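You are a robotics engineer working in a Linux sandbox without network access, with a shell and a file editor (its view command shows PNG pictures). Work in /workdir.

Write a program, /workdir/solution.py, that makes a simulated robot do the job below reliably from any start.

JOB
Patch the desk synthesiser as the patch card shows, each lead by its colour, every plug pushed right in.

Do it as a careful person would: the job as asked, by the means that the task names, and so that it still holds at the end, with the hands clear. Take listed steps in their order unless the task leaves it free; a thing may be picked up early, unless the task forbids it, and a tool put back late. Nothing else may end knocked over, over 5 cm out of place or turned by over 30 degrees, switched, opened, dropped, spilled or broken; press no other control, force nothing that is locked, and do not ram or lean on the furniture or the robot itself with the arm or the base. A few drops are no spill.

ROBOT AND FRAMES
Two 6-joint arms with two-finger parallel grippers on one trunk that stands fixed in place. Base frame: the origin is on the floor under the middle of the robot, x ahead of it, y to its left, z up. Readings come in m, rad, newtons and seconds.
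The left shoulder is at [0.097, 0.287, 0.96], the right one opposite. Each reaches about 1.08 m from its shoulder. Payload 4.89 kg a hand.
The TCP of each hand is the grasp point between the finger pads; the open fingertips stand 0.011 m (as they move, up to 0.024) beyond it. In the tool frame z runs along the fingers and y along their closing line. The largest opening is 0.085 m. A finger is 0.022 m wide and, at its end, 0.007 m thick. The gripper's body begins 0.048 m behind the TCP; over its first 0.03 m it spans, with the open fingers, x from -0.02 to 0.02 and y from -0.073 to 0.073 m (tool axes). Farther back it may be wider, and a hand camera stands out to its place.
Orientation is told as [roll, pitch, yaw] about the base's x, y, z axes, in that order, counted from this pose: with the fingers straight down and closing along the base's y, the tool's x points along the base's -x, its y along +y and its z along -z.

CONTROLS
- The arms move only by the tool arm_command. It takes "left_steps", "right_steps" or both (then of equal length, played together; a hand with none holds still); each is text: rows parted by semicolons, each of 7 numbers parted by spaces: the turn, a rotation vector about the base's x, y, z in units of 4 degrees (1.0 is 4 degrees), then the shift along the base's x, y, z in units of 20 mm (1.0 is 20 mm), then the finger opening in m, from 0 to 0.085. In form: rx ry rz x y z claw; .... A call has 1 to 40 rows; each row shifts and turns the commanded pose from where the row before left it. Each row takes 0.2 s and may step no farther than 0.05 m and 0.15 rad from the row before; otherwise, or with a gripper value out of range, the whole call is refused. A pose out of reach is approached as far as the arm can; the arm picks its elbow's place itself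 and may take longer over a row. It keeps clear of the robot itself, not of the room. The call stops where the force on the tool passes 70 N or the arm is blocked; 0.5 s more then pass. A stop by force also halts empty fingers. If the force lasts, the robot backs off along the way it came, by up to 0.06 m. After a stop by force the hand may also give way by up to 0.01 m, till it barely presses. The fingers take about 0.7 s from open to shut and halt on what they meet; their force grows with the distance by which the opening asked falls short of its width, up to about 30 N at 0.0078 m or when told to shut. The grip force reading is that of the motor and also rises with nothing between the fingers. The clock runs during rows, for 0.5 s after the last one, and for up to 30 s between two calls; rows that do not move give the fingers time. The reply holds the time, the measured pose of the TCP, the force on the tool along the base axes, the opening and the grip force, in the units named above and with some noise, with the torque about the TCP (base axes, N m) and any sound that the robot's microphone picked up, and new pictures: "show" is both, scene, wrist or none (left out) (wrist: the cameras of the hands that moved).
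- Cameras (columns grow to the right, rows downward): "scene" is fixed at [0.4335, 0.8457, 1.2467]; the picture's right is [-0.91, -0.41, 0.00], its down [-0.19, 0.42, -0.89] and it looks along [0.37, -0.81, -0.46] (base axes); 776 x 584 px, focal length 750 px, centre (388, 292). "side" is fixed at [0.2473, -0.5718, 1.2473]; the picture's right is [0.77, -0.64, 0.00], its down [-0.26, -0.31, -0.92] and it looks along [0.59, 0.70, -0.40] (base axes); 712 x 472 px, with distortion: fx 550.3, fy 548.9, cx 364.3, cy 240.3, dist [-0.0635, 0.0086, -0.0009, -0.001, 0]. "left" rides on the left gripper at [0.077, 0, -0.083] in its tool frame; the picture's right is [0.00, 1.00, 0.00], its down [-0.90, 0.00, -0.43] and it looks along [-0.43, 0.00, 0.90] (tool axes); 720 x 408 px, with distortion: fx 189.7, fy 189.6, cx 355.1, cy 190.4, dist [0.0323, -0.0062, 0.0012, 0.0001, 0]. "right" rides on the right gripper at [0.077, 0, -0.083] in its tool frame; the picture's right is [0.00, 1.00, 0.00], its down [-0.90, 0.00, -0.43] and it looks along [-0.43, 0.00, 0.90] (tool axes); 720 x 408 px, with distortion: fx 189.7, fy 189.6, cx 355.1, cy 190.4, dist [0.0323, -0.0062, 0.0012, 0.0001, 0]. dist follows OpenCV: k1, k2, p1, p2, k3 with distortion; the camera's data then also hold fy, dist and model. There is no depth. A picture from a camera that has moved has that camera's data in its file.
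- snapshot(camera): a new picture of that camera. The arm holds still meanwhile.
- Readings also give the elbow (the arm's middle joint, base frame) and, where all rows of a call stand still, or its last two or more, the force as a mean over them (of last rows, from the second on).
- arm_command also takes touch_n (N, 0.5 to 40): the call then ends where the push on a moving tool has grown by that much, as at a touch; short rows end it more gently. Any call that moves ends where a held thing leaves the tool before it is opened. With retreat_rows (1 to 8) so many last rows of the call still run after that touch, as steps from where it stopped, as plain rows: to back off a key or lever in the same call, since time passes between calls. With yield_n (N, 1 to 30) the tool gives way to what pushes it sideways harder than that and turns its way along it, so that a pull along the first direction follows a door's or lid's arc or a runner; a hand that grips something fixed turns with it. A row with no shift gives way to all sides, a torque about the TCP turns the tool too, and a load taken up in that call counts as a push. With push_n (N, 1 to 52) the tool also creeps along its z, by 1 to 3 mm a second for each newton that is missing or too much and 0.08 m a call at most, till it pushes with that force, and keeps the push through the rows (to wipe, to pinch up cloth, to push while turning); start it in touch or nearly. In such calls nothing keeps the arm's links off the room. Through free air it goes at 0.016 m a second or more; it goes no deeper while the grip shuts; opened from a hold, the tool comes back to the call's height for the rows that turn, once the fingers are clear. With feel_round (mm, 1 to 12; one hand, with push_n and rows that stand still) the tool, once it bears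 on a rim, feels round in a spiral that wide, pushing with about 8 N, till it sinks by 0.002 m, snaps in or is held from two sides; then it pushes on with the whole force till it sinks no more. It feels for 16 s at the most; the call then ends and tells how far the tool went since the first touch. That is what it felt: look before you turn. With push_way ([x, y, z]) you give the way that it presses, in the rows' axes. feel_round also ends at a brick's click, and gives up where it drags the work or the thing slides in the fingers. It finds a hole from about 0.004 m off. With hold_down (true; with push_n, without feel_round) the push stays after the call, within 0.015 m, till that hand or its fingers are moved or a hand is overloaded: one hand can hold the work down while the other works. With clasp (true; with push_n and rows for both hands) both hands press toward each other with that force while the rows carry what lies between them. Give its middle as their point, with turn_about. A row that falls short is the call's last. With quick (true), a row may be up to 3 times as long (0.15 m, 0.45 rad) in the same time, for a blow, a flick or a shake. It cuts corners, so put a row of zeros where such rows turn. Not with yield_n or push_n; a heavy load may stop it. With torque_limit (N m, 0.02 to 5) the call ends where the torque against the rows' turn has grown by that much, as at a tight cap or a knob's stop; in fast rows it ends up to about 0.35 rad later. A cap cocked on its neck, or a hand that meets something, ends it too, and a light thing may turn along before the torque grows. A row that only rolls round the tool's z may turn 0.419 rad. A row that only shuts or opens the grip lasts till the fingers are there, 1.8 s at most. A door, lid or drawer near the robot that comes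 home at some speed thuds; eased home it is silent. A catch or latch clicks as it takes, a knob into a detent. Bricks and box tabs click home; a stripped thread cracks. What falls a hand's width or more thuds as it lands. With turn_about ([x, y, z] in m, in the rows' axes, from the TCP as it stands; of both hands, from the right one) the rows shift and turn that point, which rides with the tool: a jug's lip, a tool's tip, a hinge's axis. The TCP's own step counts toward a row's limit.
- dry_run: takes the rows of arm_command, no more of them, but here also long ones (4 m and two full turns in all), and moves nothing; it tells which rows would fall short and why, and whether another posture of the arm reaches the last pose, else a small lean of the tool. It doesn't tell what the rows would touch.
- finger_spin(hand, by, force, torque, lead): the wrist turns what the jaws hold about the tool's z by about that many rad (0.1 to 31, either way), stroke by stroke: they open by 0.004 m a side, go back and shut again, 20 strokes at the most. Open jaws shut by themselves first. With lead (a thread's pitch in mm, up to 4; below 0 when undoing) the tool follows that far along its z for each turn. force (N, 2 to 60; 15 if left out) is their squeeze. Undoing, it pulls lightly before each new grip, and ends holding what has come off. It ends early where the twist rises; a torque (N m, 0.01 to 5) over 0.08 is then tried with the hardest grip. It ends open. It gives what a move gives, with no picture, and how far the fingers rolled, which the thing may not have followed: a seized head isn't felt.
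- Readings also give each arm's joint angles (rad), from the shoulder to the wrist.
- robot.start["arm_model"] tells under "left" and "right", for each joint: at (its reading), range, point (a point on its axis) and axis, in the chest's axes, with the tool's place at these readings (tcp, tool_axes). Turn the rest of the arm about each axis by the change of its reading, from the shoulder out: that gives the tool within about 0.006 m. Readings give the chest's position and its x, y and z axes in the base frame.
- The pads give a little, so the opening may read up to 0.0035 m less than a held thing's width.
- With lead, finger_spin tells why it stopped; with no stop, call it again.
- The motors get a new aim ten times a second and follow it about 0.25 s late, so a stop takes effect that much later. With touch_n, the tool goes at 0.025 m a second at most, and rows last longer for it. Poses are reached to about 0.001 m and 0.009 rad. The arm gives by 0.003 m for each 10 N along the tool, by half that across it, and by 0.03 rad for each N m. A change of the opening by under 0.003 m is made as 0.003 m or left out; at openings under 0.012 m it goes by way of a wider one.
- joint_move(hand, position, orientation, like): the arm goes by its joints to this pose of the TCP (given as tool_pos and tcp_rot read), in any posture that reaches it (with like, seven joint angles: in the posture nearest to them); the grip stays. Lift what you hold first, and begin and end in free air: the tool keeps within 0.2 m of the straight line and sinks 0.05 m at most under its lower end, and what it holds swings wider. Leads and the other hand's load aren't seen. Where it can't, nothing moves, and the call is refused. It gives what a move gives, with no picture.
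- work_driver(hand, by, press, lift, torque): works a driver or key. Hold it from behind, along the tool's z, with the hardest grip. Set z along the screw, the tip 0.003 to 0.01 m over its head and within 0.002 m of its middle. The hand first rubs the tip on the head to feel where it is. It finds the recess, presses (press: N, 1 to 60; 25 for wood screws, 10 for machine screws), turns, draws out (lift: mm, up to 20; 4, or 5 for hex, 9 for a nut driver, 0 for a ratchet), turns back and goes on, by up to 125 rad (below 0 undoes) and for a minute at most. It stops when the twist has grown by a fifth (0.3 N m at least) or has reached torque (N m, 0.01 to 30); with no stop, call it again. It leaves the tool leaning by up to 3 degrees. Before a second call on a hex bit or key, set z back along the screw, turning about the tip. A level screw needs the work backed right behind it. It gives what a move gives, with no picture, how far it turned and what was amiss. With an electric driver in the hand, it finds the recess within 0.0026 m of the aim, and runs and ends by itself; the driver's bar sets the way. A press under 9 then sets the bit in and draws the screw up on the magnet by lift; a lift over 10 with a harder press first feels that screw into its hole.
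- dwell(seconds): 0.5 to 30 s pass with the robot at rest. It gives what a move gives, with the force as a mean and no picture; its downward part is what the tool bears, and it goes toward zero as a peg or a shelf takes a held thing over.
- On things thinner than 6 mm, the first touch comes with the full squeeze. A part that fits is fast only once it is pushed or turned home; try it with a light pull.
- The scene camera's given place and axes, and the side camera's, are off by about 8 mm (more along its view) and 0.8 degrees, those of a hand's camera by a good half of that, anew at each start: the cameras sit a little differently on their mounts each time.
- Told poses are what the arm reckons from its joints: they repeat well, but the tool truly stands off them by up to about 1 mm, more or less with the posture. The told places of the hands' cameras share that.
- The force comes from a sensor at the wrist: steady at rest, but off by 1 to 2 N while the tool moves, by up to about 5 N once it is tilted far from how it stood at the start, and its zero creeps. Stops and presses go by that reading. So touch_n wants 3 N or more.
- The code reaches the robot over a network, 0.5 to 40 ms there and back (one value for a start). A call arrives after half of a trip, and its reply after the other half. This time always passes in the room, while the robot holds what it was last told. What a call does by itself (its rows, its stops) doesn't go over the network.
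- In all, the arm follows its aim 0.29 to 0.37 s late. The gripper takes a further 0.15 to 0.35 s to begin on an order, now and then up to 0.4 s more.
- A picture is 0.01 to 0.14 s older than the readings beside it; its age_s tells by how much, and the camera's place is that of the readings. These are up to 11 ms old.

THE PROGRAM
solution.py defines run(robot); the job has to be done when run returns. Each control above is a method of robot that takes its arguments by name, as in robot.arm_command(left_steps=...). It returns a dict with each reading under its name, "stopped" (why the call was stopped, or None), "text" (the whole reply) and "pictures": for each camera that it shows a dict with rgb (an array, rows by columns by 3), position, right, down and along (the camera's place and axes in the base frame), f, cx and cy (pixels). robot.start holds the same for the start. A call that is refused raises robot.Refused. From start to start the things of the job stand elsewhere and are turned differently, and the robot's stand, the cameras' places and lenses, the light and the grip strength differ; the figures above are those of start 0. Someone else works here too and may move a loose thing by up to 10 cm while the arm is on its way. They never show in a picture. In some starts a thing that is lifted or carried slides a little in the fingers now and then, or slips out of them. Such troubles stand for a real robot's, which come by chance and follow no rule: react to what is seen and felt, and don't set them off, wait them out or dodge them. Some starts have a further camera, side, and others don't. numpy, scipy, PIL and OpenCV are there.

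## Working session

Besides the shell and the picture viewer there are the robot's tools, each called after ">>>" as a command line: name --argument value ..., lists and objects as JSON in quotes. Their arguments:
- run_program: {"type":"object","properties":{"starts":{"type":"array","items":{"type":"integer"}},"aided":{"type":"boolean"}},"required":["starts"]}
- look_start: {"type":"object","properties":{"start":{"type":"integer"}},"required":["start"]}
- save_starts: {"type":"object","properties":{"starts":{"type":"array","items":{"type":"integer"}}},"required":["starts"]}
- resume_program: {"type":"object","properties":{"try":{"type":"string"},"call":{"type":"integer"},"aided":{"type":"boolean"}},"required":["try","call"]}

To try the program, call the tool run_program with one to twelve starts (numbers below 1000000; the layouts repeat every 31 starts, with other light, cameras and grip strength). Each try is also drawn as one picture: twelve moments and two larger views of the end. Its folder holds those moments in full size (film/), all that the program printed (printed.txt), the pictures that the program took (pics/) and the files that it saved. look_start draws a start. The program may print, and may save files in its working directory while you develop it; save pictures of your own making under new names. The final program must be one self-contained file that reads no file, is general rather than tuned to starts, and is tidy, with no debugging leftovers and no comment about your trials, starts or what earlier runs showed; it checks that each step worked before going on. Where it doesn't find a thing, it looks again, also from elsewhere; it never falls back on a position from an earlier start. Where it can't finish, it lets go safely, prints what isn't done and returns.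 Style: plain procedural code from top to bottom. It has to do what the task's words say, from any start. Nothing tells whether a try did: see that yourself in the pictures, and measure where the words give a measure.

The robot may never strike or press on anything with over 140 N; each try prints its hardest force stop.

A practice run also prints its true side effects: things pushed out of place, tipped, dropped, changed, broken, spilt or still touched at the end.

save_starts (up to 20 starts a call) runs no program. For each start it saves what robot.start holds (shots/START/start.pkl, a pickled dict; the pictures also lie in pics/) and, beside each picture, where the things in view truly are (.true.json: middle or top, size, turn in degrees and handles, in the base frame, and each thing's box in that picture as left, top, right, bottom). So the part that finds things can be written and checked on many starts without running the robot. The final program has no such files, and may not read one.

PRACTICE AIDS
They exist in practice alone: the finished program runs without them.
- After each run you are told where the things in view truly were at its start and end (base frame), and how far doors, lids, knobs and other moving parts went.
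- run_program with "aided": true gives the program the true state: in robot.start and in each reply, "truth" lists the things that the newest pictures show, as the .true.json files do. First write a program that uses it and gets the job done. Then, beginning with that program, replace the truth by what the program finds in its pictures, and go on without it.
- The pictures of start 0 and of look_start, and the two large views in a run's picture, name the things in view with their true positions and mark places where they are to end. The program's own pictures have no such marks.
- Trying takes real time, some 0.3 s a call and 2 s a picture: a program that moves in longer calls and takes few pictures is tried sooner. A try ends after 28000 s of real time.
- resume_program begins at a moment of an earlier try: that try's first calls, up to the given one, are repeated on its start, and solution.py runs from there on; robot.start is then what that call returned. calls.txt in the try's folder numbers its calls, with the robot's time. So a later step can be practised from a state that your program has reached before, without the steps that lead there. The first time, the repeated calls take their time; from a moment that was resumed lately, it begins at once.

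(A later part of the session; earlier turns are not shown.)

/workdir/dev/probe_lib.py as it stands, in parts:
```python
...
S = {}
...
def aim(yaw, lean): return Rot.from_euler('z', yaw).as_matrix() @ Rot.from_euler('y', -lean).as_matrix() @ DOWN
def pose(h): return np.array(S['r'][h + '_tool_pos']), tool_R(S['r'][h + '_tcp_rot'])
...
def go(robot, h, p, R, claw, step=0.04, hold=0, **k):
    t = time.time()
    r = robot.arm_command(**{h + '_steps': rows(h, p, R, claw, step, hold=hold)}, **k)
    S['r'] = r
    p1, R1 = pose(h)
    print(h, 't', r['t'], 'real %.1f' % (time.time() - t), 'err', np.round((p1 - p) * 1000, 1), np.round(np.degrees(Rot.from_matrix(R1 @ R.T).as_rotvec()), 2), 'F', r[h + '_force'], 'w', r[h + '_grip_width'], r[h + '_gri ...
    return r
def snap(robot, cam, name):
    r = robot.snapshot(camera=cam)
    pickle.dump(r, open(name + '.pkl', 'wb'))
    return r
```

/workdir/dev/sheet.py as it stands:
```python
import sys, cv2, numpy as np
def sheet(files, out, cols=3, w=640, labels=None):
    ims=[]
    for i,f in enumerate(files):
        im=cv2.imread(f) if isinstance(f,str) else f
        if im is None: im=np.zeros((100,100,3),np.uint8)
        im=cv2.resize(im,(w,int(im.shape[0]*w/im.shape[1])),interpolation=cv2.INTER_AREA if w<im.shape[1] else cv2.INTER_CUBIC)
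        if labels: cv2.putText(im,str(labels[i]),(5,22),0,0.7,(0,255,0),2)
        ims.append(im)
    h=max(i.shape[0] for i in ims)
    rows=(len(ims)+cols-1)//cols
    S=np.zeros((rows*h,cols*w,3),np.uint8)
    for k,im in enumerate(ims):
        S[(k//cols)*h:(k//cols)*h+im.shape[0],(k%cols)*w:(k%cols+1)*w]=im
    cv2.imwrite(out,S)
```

```bash
cd /workdir; ls runs/003_start0 runs/003_start0/pics; cat runs/003_start0/calls.txt | cut -c1-200 | head; cd dev; python3 -c "
import pickle
from sheet import *
ims=[pickle.load(open(f'../runs/003_start0/p{k}.pkl','rb'))['pictures']['left']['rgb'][:,:,::-1].copy() for k in range(10)]
sheet(ims[:6],'../view/a.png',cols=2,w=1000,labels=range(6))
sheet(ims[6:],'../view/b.png',cols=2,w=1000,labels=range(6,10))
for k in range(10):
  for t in pickle.load(open(f'../runs/003_start0/p{k}.pkl','rb'))['truth']:
    if 'patch' not in t['name']: print(k,t)
"
```

```text
runs/003_start0:
calls.txt
film
film.png
p0.pkl
p1.pkl
p2.pkl
p3.pkl
p4.pkl
p5.pkl
p6.pkl
p7.pkl
p8.pkl
p9.pkl
pics
printed.txt
scene.pkl
side.pkl
solution.py

runs/003_start0/pics:
000_left.json
000_left.png
000_right.json
000_right.png
000_scene.json
000_scene.png
000_side.json
000_side.png
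002_left.json
002_left.png
004_left.json
004_left.png
007_left.json
007_left.png
009_left.json
009_left.png
011_left.json
011_left.png
014_left.json
014_left.png
016_left.json
016_left.png
018_left.json
018_left.png
021_left.json
021_left.png
023_left.json
023_left.png
024_scene.json
024_scene.png
025_side.json
025_side.png
1 2.4 s arm_command
2 2.4 s snapshot
3 4.3 s arm_command
4 4.4 s snapshot
5 5.9 s arm_command
6 6.0 s snapshot
7 8.3 s arm_command
8 8.4 s snapshot
9 10.3 s arm_command
10 10.3 s snapshot
0 {'name': 'left lead tray', 'centre': [0.783, 0.376, 0.745], 'size': [0.19, 0.31, 0.011], 'yaw': -92.0, 'tilt': 0, 'foot_top_z': [0.74, 0.751]}
1 {'name': 'left lead tray', 'centre': [0.783, 0.376, 0.745], 'size': [0.19, 0.31, 0.011], 'yaw': -92.0, 'tilt': 0, 'foot_top_z': [0.74, 0.751]}
2 {'name': 'left lead tray', 'centre': [0.783, 0.376, 0.745], 'size': [0.19, 0.31, 0.011], 'yaw': -92.0, 'tilt': 0, 'foot_top_z': [0.74, 0.751]}
3 {'name': 'left lead tray', 'centre': [0.783, 0.376, 0.745], 'size': [0.19, 0.31, 0.011], 'yaw': -92.0, 'tilt': 0, 'foot_top_z': [0.74, 0.751]}
4 {'name': 'desk synthesiser', 'centre': [0.874, 0.083, 0.799], 'size': [0.32, 0.134, 0.119], 'yaw': -83.0, 'tilt': 0, 'foot_top_z': [0.74, 0.859]}
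5 {'name': 'desk synthesiser', 'centre': [0.874, 0.083, 0.799], 'size': [0.32, 0.134, 0.119], 'yaw': -83.0, 'tilt': 0, 'foot_top_z': [0.74, 0.859]}
6 {'name': 'desk synthesiser', 'centre': [0.874, 0.083, 0.799], 'size': [0.32, 0.134, 0.119], 'yaw': -83.0, 'tilt': 0, 'foot_top_z': [0.74, 0.859]}
7 {'name': 'desk synthesiser', 'centre': [0.874, 0.083, 0.799], 'size': [0.32, 0.134, 0.119], 'yaw': -83.0, 'tilt': 0, 'foot_top_z': [0.74, 0.859]}
8 {'name': 'desk synthesiser', 'centre': [0.874, 0.083, 0.799], 'size': [0.32, 0.134, 0.119], 'yaw': -83.0, 'tilt': 0, 'foot_top_z': [0.74, 0.859]}
9 {'name': 'desk synthesiser', 'centre': [0.874, 0.083, 0.799], 'size': [0.32, 0.134, 0.119], 'yaw': -83.0, 'tilt': 0, 'foot_top_z': [0.74, 0.859]}
```

View /workdir/view/a.png

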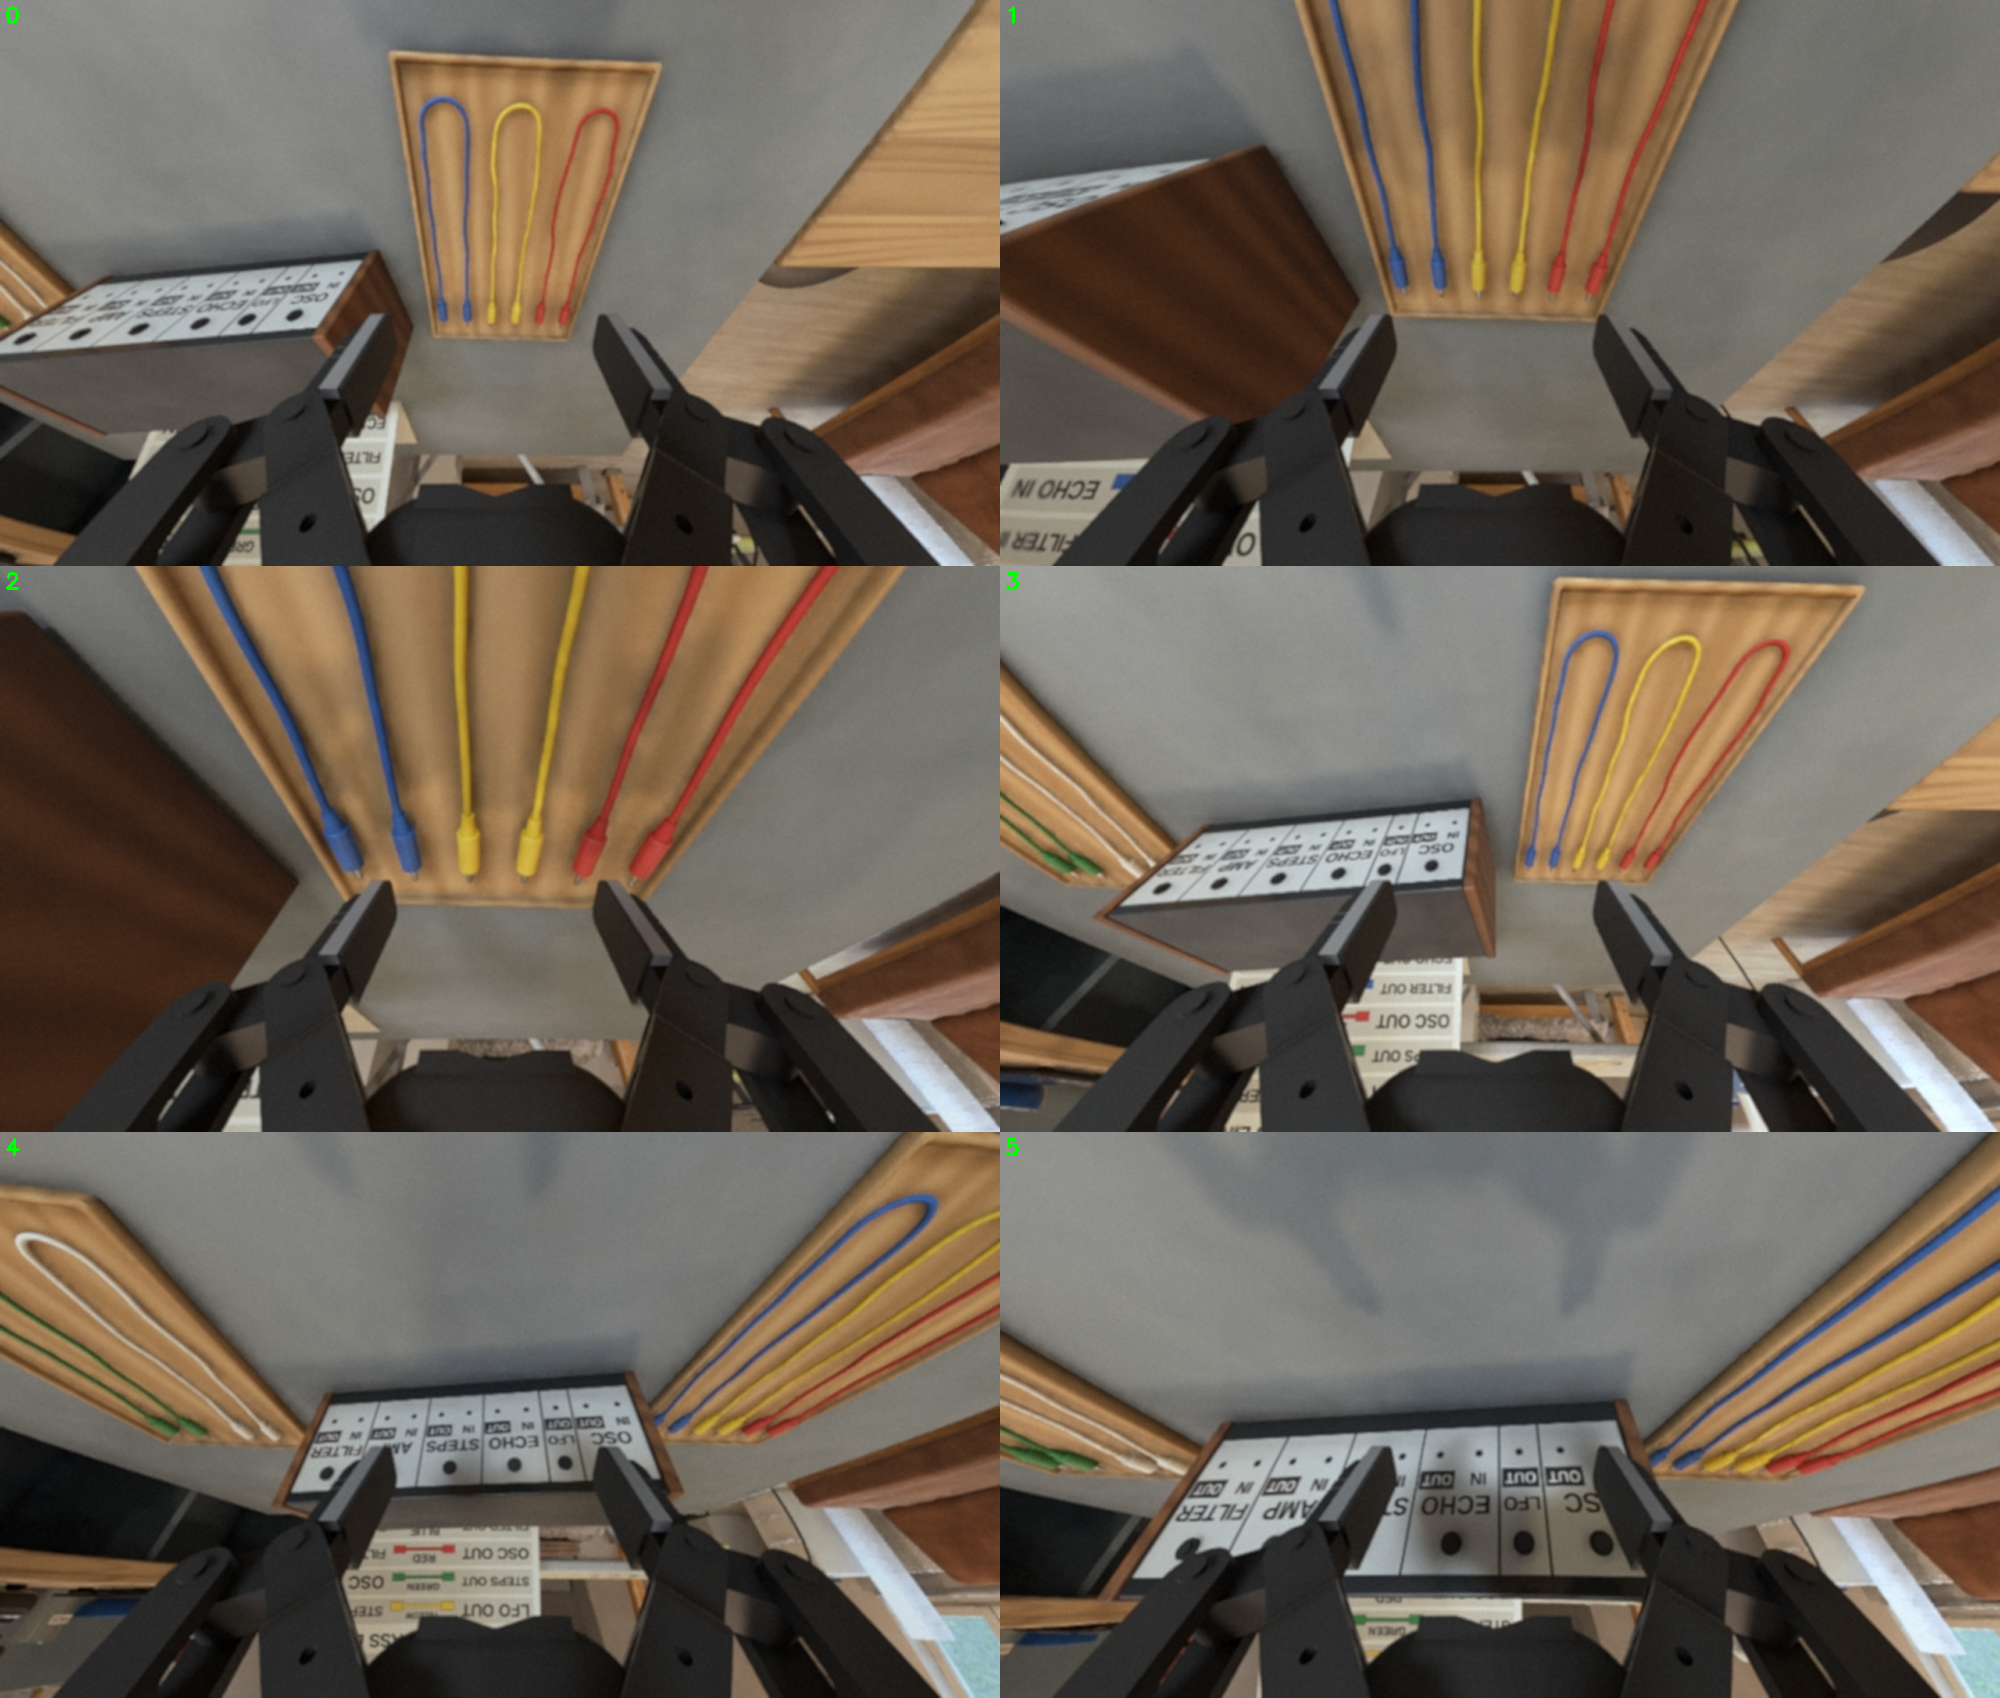

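View /workdir/view/b.png

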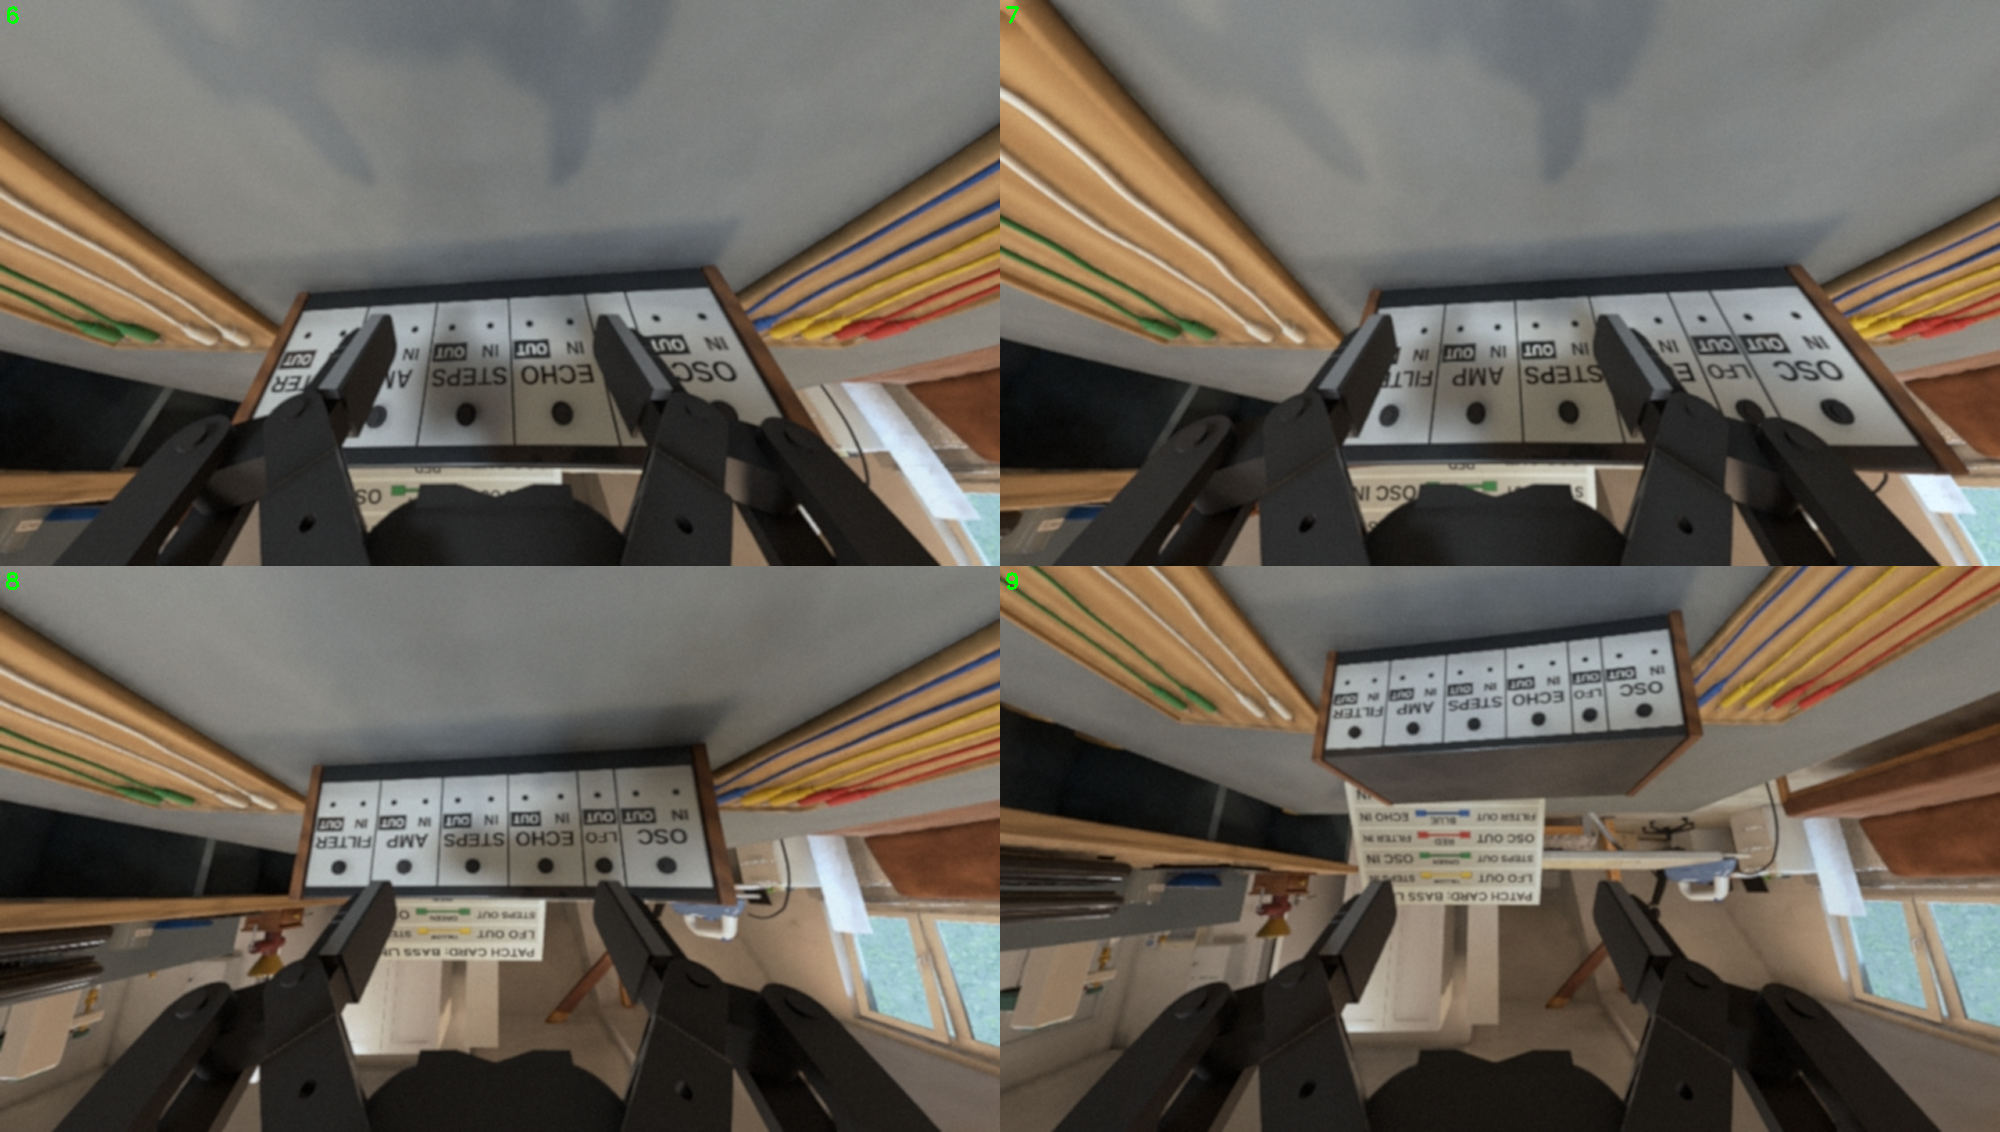

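```bash
cd /workdir/dev; cat > cam.py <<'E'
import numpy as np, cv2, pickle
from scipy.spatial.transform import Rotation as Rot
def camR(p): 
    R=np.array([p['right'],p['down'],p['along']],float).T
    u,_,v=np.linalg.svd(R); return u@v
def proj(p,X,d=None):
    R=camR(p); t=np.array(p['position'],float)
    if d is not None:
        t=t+R@d[:3]; R=R@Rot.from_rotvec(d[3:]).as_matrix()
    c=(np.asarray(X,float)-t)@R
    x=c[...,0]/c[...,2]; y=c[...,1]/c[...,2]
    if 'dist' in p:
        k1,k2,p1,p2,k3=p['dist']; r2=x*x+y*y; g=1+k1*r2+k2*r2*r2+k3*r2**3
        x,y=x*g+2*p1*x*y+p2*(r2+2*x*x), y*g+p1*(r2+2*y*y)+2*p2*x*y
    return np.stack([p['f']*x+p['cx'],p.get('fy',p['f'])*y+p['cy']],-1)
def rect(p,o,u,v,us,vs,d=None):
    X=o+us[None,:,None]*u+vs[:,None,None]*v
    m=proj(p,X,d).astype(np.float32)
    return cv2.remap(p['rgb'],m[...,0],m[...,1],cv2.INTER_CUBIC)
E
python3 - <<'E'
from cam import *
from sheet import *
P=[pickle.load(open(f'../runs/003_start0/p{k}.pkl','rb'))['pictures']['left'] for k in range(10)]
print({k:v for k,v in P[0].items() if k!='rgb'})
a=np.radians(7); n=np.array([np.cos(a),np.sin(a),0]); u=np.array([np.sin(a),-np.cos(a),0])
o=np.array([0.874,0.083,0.74])-0.065*n
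ims=[rect(P[k],o,u,np.array([0,0,1.]),np.arange(-0.175,0.175,0.00035),np.arange(0.13,-0.01,-0.00035))[:,:,::-1].copy() for k in (3,4,6,7,8,9)]
sheet(ims,'../view/a.png',cols=2,w=800)
E
```

```text
{'position': array([0.6291, 0.3607, 0.9863]), 'right': array([-2.3e-03,  1.0e+00,  2.0e-04]), 'down': array([0.8015, 0.0018, 0.598 ]), 'along': array([ 0.598 ,  0.0015, -0.8015]), 'f': 189.7, 'cx': 355.1, 'cy': 190.4, 'fy': 189.6, 'dist': array([ 0.0323, -0.0062,  0.0012,  0.0001,  0.    ]), 'model': 'radial', 'age_s': 0.046}
```

View /workdir/view/a.png

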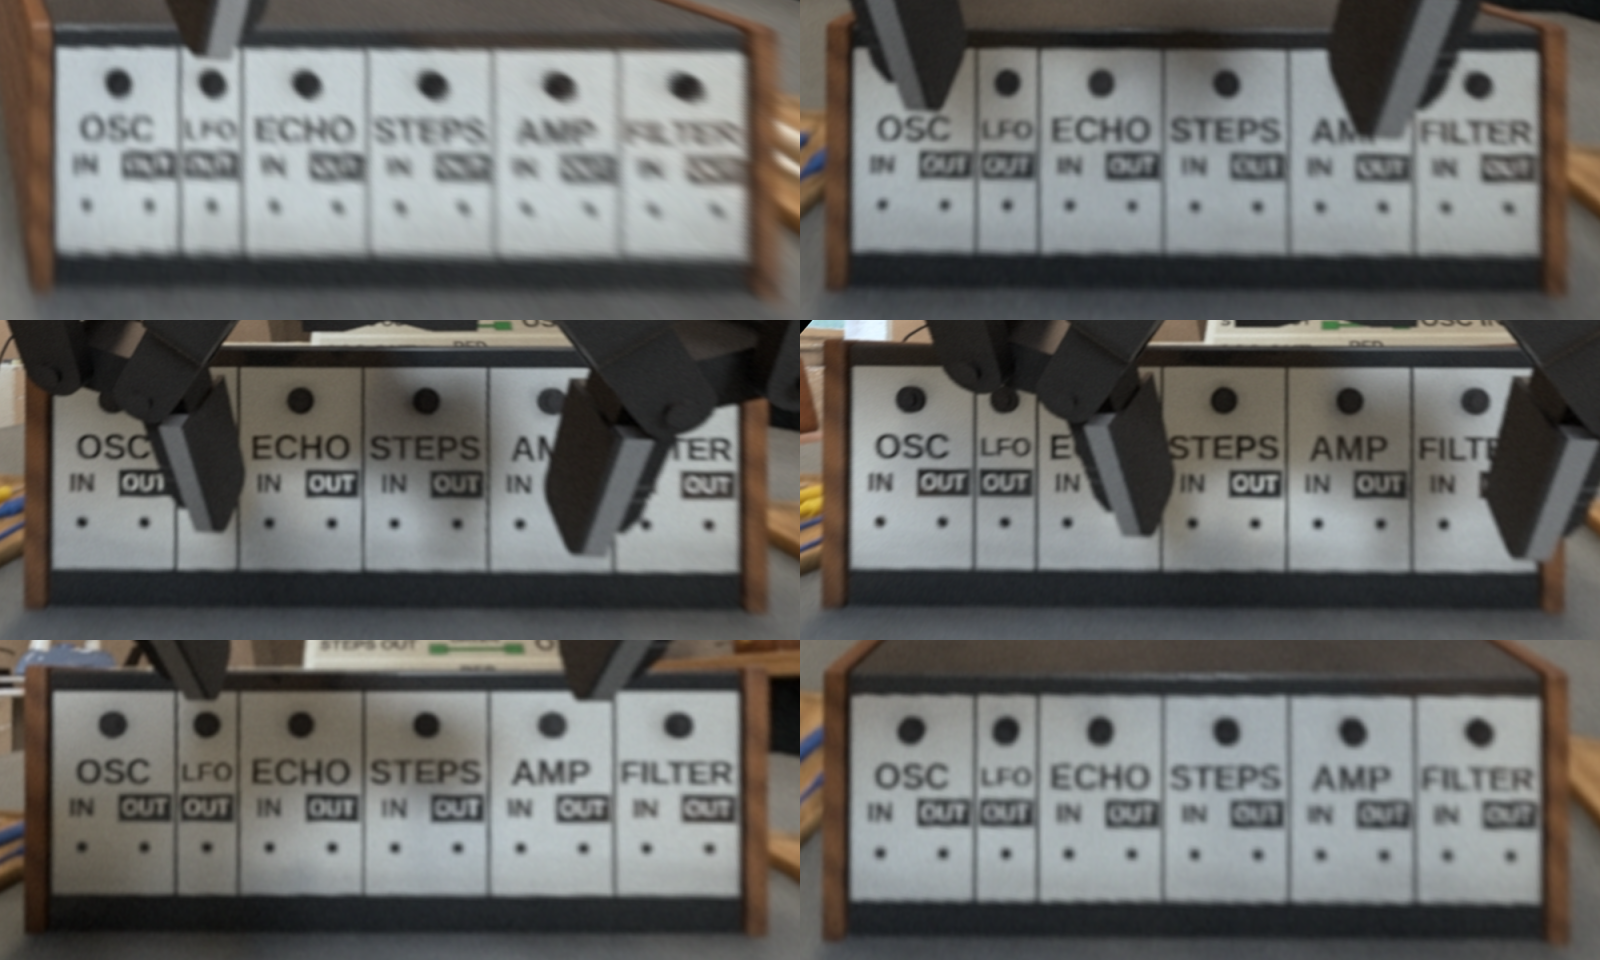

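```bash
cd /workdir/dev; cat > ba.py <<'E'
from cam import *
from scipy.optimize import least_squares
from scipy import ndimage as ndi
P=[pickle.load(open(f'../runs/003_start0/p{k}.pkl','rb'))['pictures']['left'] for k in range(10)]
a=np.radians(7); n=np.array([np.cos(a),np.sin(a),0]); u=np.array([np.sin(a),-np.cos(a),0]); Z=np.array([0,0,1.])
o=np.array([0.874,0.083,0.74])-0.065*n
pitch=0.0275
J=[((i-5)*pitch,0.04) for i in range(11)]
K=[((i-5)*pitch,0.094) for i in (0.5,2,3.5,5.5,7.5,9.5)]
obs=[]
for k in (3,4,5,6,7,8,9):
    for j,(x,z) in enumerate(J+K):
        r=0.006 if j<11 else 0.0105
        c=np.array([x,z])
        for it in range(4):
            s=np.arange(-r,r+1e-6,0.0002)
            g=rect(P[k],o,u,Z,c[0]+s,c[1]+s).astype(float).mean(2)
            rr=np.hypot(s[None],s[:,None])
            ring=g[(rr>r*0.85)&(rr<r)]
            bg=np.median(ring); w=np.clip((bg-g)/bg-0.15,0,None)*(rr<r*0.9)
            if w.sum()==0: break
            c=c+np.array([(w*s[None]).sum(),(w*s[:,None]).sum()])/w.sum()
        if ring.std()/bg<0.1 and bg>70 and w.sum()>0:
            obs.append((k,j,proj(P[k],o+c[0]*u+c[1]*Z)))
print(len(obs))
def pts(q):
    a=q[3]; n=np.array([np.cos(a),np.sin(a),0]); u=np.array([np.sin(a),-np.cos(a),0])
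    X=[q[:3]+(i-5)*q[4]*u for i in range(11)]+[q[:3]+(i-5)*q[4]*u+q[5]*Z-q[6]*n for i in (0.5,2,3.5,5.5,7.5,9.5)]
    return np.array(X)
def res(q):
    X=pts(q)
    return np.concatenate([proj(P[k],X[j],q[7:13])-m for k,j,m in obs]+[q[7:10]/0.004*0.1,q[10:13]/0.008*0.1])
q0=np.r_[o+0.04*Z,a,pitch,0.054,0,np.zeros(6)]
s=least_squares(res,q0,x_scale=1e-3,loss='soft_l1',f_scale=0.3)
print(np.round(s.x,5), np.degrees(s.x[3]),np.sqrt(np.mean(s.fun**2)))
print(np.round(np.sqrt(np.diag(np.linalg.inv(s.jac.T@s.jac)))*0.15,5))
r=s.fun[:-6].reshape(-1,2)
for k in (3,4,5,6,7,8,9):
    rr=r[[i for i,ob in enumerate(obs) if ob[0]==k]]; print(k,len(rr),rr.mean(0).round(2),rr.std(0).round(2))
E
python3 ba.py
```

```text
95
[ 8.1093e-01  7.4360e-02  7.8164e-01  1.1384e-01  2.6980e-02  5.3030e-02
  5.5000e-04 -2.3800e-03  6.9000e-04  4.3400e-03 -9.0900e-03 -4.3600e-03
  9.4000e-04] 6.522321989987695 0.09871301683085416
[1.80e-04 3.80e-03 2.20e-04 5.10e-04 1.00e-05 4.00e-05 7.00e-05 3.83e-03
 2.00e-04 1.00e-04 5.80e-04 3.20e-04 2.30e-04]
3 17 [0.02 0.02] [0.05 0.03]
4 14 [ 0.01 -0.02] [0.09 0.08]
5 10 [-0.08  0.01] [0.07 0.06]
6 9 [-0.12  0.09] [0.06 0.07]
7 12 [-0.05 -0.1 ] [0.17 0.12]
8 16 [0.12 0.03] [0.08 0.04]
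9 17 [ 0.03 -0.02] [0.05 0.05]
```

```bash
cd /workdir; cat dev/probe_lib.py > solution.py; cat >> solution.py <<'E'

def tr(r, word):
    for t in r.get('truth', []):
        if word in t['name']: print('   ', t)

def run(robot):
    S['r'] = robot.start
    h = 'left'
    lean = 0.35
    yaw = np.radians(-2)
    R = aim(yaw, lean)
    c = np.array([0.884, 0.295, 0.7505])
    go(robot, h, c + [-0.03, 0.03, 0.16], R, 0.03)
    go(robot, h, c + [0, 0, 0.05], R, 0.026, hold=2)
    snap(robot, h, 'p0')
    go(robot, h, c + [0, 0, 0.025], R, 0.026, hold=2)
    snap(robot, h, 'p1')
    r = go(robot, h, c + [0, 0, 0.0], R, 0.026, step=0.003, touch_n=4)
    print(r['text'])
    p, _ = pose(h)
    go(robot, h, p + [0, 0, 0.003], R, 0.026, hold=2)
    snap(robot, h, 'p2')
    p, _ = pose(h)
    go(robot, h, p, R, 0.0, hold=5)
    tr(snap(robot, h, 'p3'), 'blue')
    go(robot, h, p + [0, 0, 0.04], R, 0.0, hold=1)
    tr(snap(robot, h, 'p4'), 'blue')
    snap(robot, 'scene', 's0')
    go(robot, h, [0.74, 0.29, 0.81], R, 0.0, step=0.02, hold=1)
    tr(snap(robot, 'scene', 's1'), 'blue')
    a = np.radians(6.52); n = np.array([np.cos(a), np.sin(a), 0]); u = np.array([np.sin(a), -np.cos(a), 0])
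    J = np.array([0.81093, 0.0753, 0.7816]) + (3 - 5) * 0.027 * u
    R = aim(a, lean)
    go(robot, h, J - 0.05 * n + [0, 0, 0.01], R, 0.0, step=0.02, hold=1)
    tr(snap(robot, 'scene', 's2'), 'blue')
    tr(snap(robot, 'side', 's3'), 'blue')
    tr(snap(robot, h, 'p5'), 'blue')
E
```

```text
(no output)
```

>>> run_program --starts '[0]' --aided true

```text
start 0: the program ran to its end; ended at 17 s after 19 calls; force stops 0; side effects: none; picture: runs/004_start0/film.png
truly, at the start (base frame, m): yellow patch lead middle [0.757, 0.377, 0.747]; yellow patch plug middle [0.888, 0.388, 0.75], turned -92.0 degrees; yellow patch plug middle [0.887, 0.356, 0.75], turned -92.0 degrees; green patch lead middle [0.761, -0.264, 0.747]; green patch plug middle [0.892, -0.267, 0.75], turned -98.0 degrees; green patch plug middle [0.888, -0.298, 0.75], turned -98.0 degrees; red patch lead middle [0.76, 0.439, 0.747]; red patch plug middle [0.89, 0.45, 0.75], turned -92.0 degrees; red patch plug middle [0.889, 0.418, 0.75], turned -92.0 degrees; blue patch lead middle [0.755, 0.315, 0.747]; blue patch plug middle [0.885, 0.325, 0.75], turned -92.0 degrees; blue patch plug middle [0.884, 0.295, 0.75], turned -92.0 degrees; white patch lead middle [0.773, -0.181, 0.747]; white patch plug middle [0.904, -0.184, 0.75], turned -98.0 degrees; white patch plug middle [0.9, -0.215, 0.75], turned -98.0 degrees; left lead tray middle [0.783, 0.376, 0.745], turned -92.0 degrees
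truly, at the end (base frame, m): yellow patch lead middle [0.757, 0.377, 0.747]; yellow patch plug middle [0.888, 0.388, 0.75], turned -92.0 degrees; yellow patch plug middle [0.887, 0.356, 0.75], turned -92.0 degrees; green patch lead middle [0.761, -0.264, 0.747]; green patch plug middle [0.892, -0.267, 0.75], turned -98.0 degrees; green patch plug middle [0.888, -0.298, 0.75], turned -98.0 degrees; red patch lead middle [0.76, 0.439, 0.747]; red patch plug middle [0.89, 0.45, 0.75], turned -92.0 degrees; red patch plug middle [0.889, 0.418, 0.75], turned -92.0 degrees; blue patch lead middle [0.755, 0.315, 0.747]; blue patch plug middle [0.885, 0.325, 0.75], turned -92.0 degrees; blue patch plug middle [0.884, 0.295, 0.75], turned -92.0 degrees; white patch lead middle [0.773, -0.181, 0.747]; white patch plug middle [0.904, -0.184, 0.75], turned -98.0 degrees; white patch plug middle [0.9, -0.215, 0.75], turned -98.0 degrees; desk synthesiser middle [0.875, 0.082, 0.799], turned -84.0 degrees
h plug', 'centre': [0.885, 0.325, 0.75], 'size': [0.011, 0.011, 0.05], 'yaw': -92.0, 'tilt': 90, 'foot_top_z': [0.745, 0.756]}
    {'name': 'blue patch plug', 'centre': [0.884, 0.295, 0.75], 'size': [0.011, 0.011, 0.05], 'yaw': -92.0, 'tilt': 90, 'foot_top_z': [0.745, 0.756]}
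left t 13.9 real 2.6 err [-0.1  0.4  0.1] [-0.01 -0.23  0.28] F [0.2, -0.5, 0.2] w 0.0 23.1 None [-0.01, 0.628, 0.0, 1.819, 2.8, 1.557, -0.038]
    {'name': 'blue patch lead', 'centre': [0.755, 0.315, 0.747], 'corners': [[0.863, 0.326, 0.75], [0.659, 0.335, 0.747], [0.657, 0.309, 0.747], [0.861, 0.296, 0.75]], 'top_z': 0.751}
    {'name': 'blue patch plug', 'centre': [0.885, 0.325, 0.75], 'size': [0.011, 0.011, 0.05], 'yaw': -92.0, 'tilt': 90, 'foot_top_z': [0.745, 0.756]}
    {'name': 'blue patch plug', 'centre': [0.884, 0.295, 0.75], 'size': [0.011, 0.011, 0.05], 'yaw': -92.0, 'tilt': 90, 'foot_top_z': [0.745, 0.756]}
left t 16.7 real 3.0 err [-0.4 -0.7 -0.1] [0.24 0.26 0.11] F [-0.1, -0.4, 0.4] w 0.0 23.2 None [0.269, 0.778, 0.0, 1.569, 2.669, 1.702, 0.361]
    {'name': 'blue patch lead', 'centre': [0.755, 0.315, 0.747], 'corners': [[0.863, 0.326, 0.75], [0.659, 0.335, 0.747], [0.657, 0.309, 0.747], [0.861, 0.296, 0.75]], 'top_z': 0.751}
    {'name': 'blue patch plug', 'centre': [0.885, 0.325, 0.75], 'size': [0.011, 0.011, 0.05], 'yaw': -92.0, 'tilt': 90, 'foot_top_z': [0.745, 0.756]}
    {'name': 'blue patch plug', 'centre': [0.884, 0.295, 0.75], 'size': [0.011, 0.011, 0.05], 'yaw': -92.0, 'tilt': 90, 'foot_top_z': [0.745, 0.756]}
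    {'name': 'blue patch lead', 'centre': [0.755, 0.315, 0.747], 'corners': [[0.863, 0.326, 0.75], [0.659, 0.335, 0.747], [0.657, 0.309, 0.747], [0.861, 0.296, 0.75]], 'top_z': 0.751}
    {'name': 'blue patch plug', 'centre': [0.885, 0.325, 0.75], 'size': [0.011, 0.011, 0.05], 'yaw': -92.0, 'tilt': 90, 'foot_top_z': [0.745, 0.756]}
    {'name': 'blue patch plug', 'centre': [0.884, 0.295, 0.75], 'size': [0.011, 0.011, 0.05], 'yaw': -92.0, 'tilt': 90, 'foot_top_z': [0.745, 0.756]}
    {'name': 'blue patch lead', 'centre': [0.755, 0.315, 0.747], 'corners': [[0.863, 0.326, 0.75], [0.659, 0.335, 0.747], [0.657, 0.309, 0.747], [0.861, 0.296, 0.75]], 'top_z': 0.751}
    {'name': 'blue patch plug', 'centre': [0.885, 0.325, 0.75], 'size': [0.011, 0.011, 0.05], 'yaw': -92.0, 'tilt': 90, 'foot_top_z': [0.745, 0.756]}
    {'name': 'blue patch plug', 'centre': [0.884, 0.295, 0.75], 'size': [0.011, 0.011, 0.05], 'yaw': -92.0, 'tilt': 90, 'foot_top_z': [0.745, 0.756]}
```

```bash
cd /workdir; grep -v "^    {" runs/004_start0/printed.txt | cut -c1-220; cd dev; python3 -c "
import pickle
from sheet import *
L=lambda n,c: pickle.load(open(f'../runs/004_start0/{n}.pkl','rb'))['pictures'][c]['rgb'][:,:,::-1].copy()
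sheet([L('p1','left'),L('p2','left'),L('s0','scene')[100:508],L('s3','side')],'../view/a.png',cols=2,w=760)
"
```

```text
left t 2.4 real 2.1 err [-0.5 -0.5  0.2] [ 0.22  0.05 -0.1 ] F [-0.8, -0.9, 0.2] w 0.0305 0.1 None [-0.058, 0.675, 0.0, 1.395, 2.419, 1.541, -0.091]
left t 4.3 real 2.4 err [0.7 4.1 6.1] [-2.16 -0.27 -0.63] F [-4.7, 9.5, 12.7] w 0.0267 0.8 None [-0.035, 0.88, 0.0, 1.326, 2.559, 1.508, -0.061]
left t 5.7 real 2.1 err [ 1.3  6.6 13.9] [-4.64 -1.04 -0.37] F [-8.6, 28.8, 33.5] w 0.0288 6.8 None [-0.051, 0.904, 0.0, 1.342, 2.611, 1.464, -0.058]
left t 6.8 real 1.7 err [ 2.1  5.7 34.4] [-5.98 -0.9  -0.75] F [-1.3, 2.9, -1.3] w 0.026 0.1 stopped in row 3 (left hand): the force on the tool changed by as much as was asked; the commanded pose now lies on the row's l
t: 6.8
left_tool_pos: [0.8861, 0.3007, 0.7849]
left_tcp_rot: [-0.111, -0.368, -0.009]
left_force: [-1.3, 2.9, -1.3]
left_torque: [-0.06, -0.18, 0.01]
left_grip_width: 0.026
left_grip_force: 0.1
left_joint angles: [-0.058, 0.909, 0.0, 1.344, 2.615, 1.435, -0.063]
left_elbow: [0.3949, 0.432, 1.221]
right_tool_pos: [0.5432, -0.14, 1.1409]
right_tcp_rot: [0.003, 0.0, -0.002]
right_force: [0.2, 0.5, -0.2]
right_torque: [-0.08, 0.03, 0.0]
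right_grip_width: 0.0853
right_grip_force: 0.2
right_joint angles: [0.283, 0.119, 0.0, 1.45, 1.571, 1.569, 0.284]
right_elbow: [0.1059, -0.3989, 1.382]
left joints allow a turn about the tool's z of: [2.967, -2.967]
chest position: [-0.0002, -0.0002, 0.9601]
chest axes: [[1.0, -0.0004, 0.0001], [0.0004, 1.0, 0.0001], [-0.0001, -0.0001, 1.0]]
stopped in row 3 (left hand): the force on the tool changed by as much as was asked; the commanded pose now lies on the row's line, as far along as the tool got
left t 8.2 real 2.0 err [0.1 5.7 4.2] [-0.51 -0.67 -0.59] F [-4.6, 15.6, 2.0] w 0.026 0.0 None [-0.035, 0.902, 0.0, 1.328, 2.59, 1.536, -0.072]
left t 10.1 real 2.7 err [-0.3 -2.   1.2] [ 0.37 -0.13  0.42] F [-4.9, 10.6, 5.9] w 0.0 23.2 None [-0.026, 0.902, 0.0, 1.319, 2.574, 1.559, -0.052]
left t 11.3 real 1.5 err [ 0.2 -3.3 -3. ] [1.43 0.69 0.32] F [-0.3, -0.4, 0.1] w 0.0 22.8 None [-0.017, 0.857, 0.0, 1.292, 2.485, 1.58, -0.052]
left t 13.9 real 2.6 err [-0.1  0.4  0.1] [-0.01 -0.23  0.28] F [0.2, -0.5, 0.2] w 0.0 23.1 None [-0.01, 0.628, 0.0, 1.819, 2.8, 1.557, -0.038]
left t 16.7 real 3.0 err [-0.4 -0.7 -0.1] [0.24 0.26 0.11] F [-0.1, -0.4, 0.4] w 0.0 23.2 None [0.269, 0.778, 0.0, 1.569, 2.669, 1.702, 0.361]
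```

View /workdir/view/a.png

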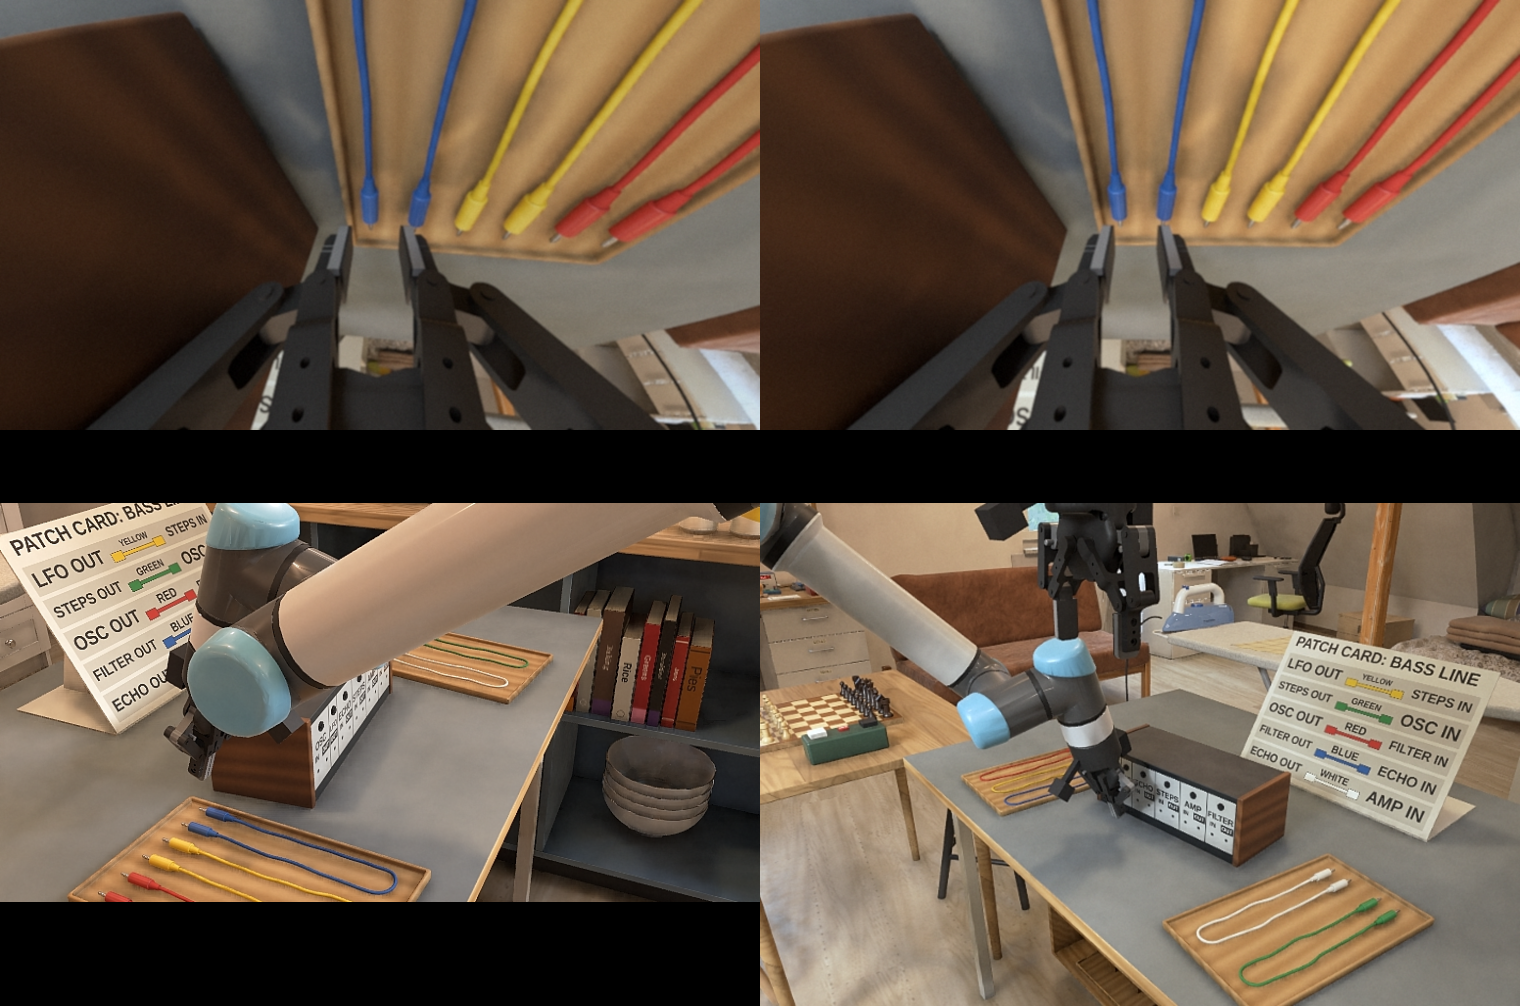

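```bash
cd /workdir; cat dev/probe_lib.py > solution.py; cat >> solution.py <<'E'

def tr(r, word):
    for t in r.get('truth', []):
        if word in t['name'] and 'plug' in t['name']: print('   ', t['centre'], t['yaw'], t['tilt'], t['foot_top_z'])

def run(robot):
    S['r'] = robot.start
    h = 'left'
    lean = 0.21
    yaw = np.radians(-2)
    R = aim(yaw, lean)
    z = R[:, 2]
    c = np.array([0.885, 0.325, 0.7505]) - np.array([0.005, 0, 0]) - 0.021 * z
    go(robot, h, c + [-0.03, 0.03, 0.16], R, 0.03)
    go(robot, h, c + [0, 0, 0.03], R, 0.024, hold=2)
    snap(robot, h, 'p0')
    go(robot, h, c + [0, 0, 0.006], R, 0.024, hold=2)
    snap(robot, h, 'p1')
    r = go(robot, h, c + [0, 0, -0.006], R, 0.024, step=0.001, touch_n=3)
    p, _ = pose(h)
    print(p)
    go(robot, h, p + [0, 0, 0.001], R, 0.024, hold=2)
    snap(robot, h, 'p2')
    p, _ = pose(h)
    go(robot, h, p, R, 0.0, hold=5)
    tr(snap(robot, h, 'p3'), 'blue')
    go(robot, h, p + [0, 0, 0.04], R, 0.0, hold=1)
    tr(snap(robot, h, 'p4'), 'blue')
    snap(robot, 'scene', 's0')
    go(robot, h, [0.74, 0.31, 0.82], R, 0.0, step=0.02, hold=1)
    tr(snap(robot, 'scene', 's1'), 'blue')
    a = np.radians(6.52); n = np.array([np.cos(a), np.sin(a), 0]); u = np.array([np.sin(a), -np.cos(a), 0])
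    J = np.array([0.81093, 0.0753, 0.7816]) + (3 - 5) * 0.027 * u
    R = aim(a, lean)
    go(robot, h, J - 0.06 * n - 0.021 * R[:, 2], R, 0.0, step=0.02, hold=1)
    go(robot, h, J - 0.04 * n - 0.021 * R[:, 2], R, 0.0, step=0.02, hold=1)
    tr(snap(robot, 'scene', 's2'), 'blue')
    tr(snap(robot, 'side', 's3'), 'blue')
    tr(snap(robot, h, 'p5'), 'blue')
E
```

```text
(no output)
```

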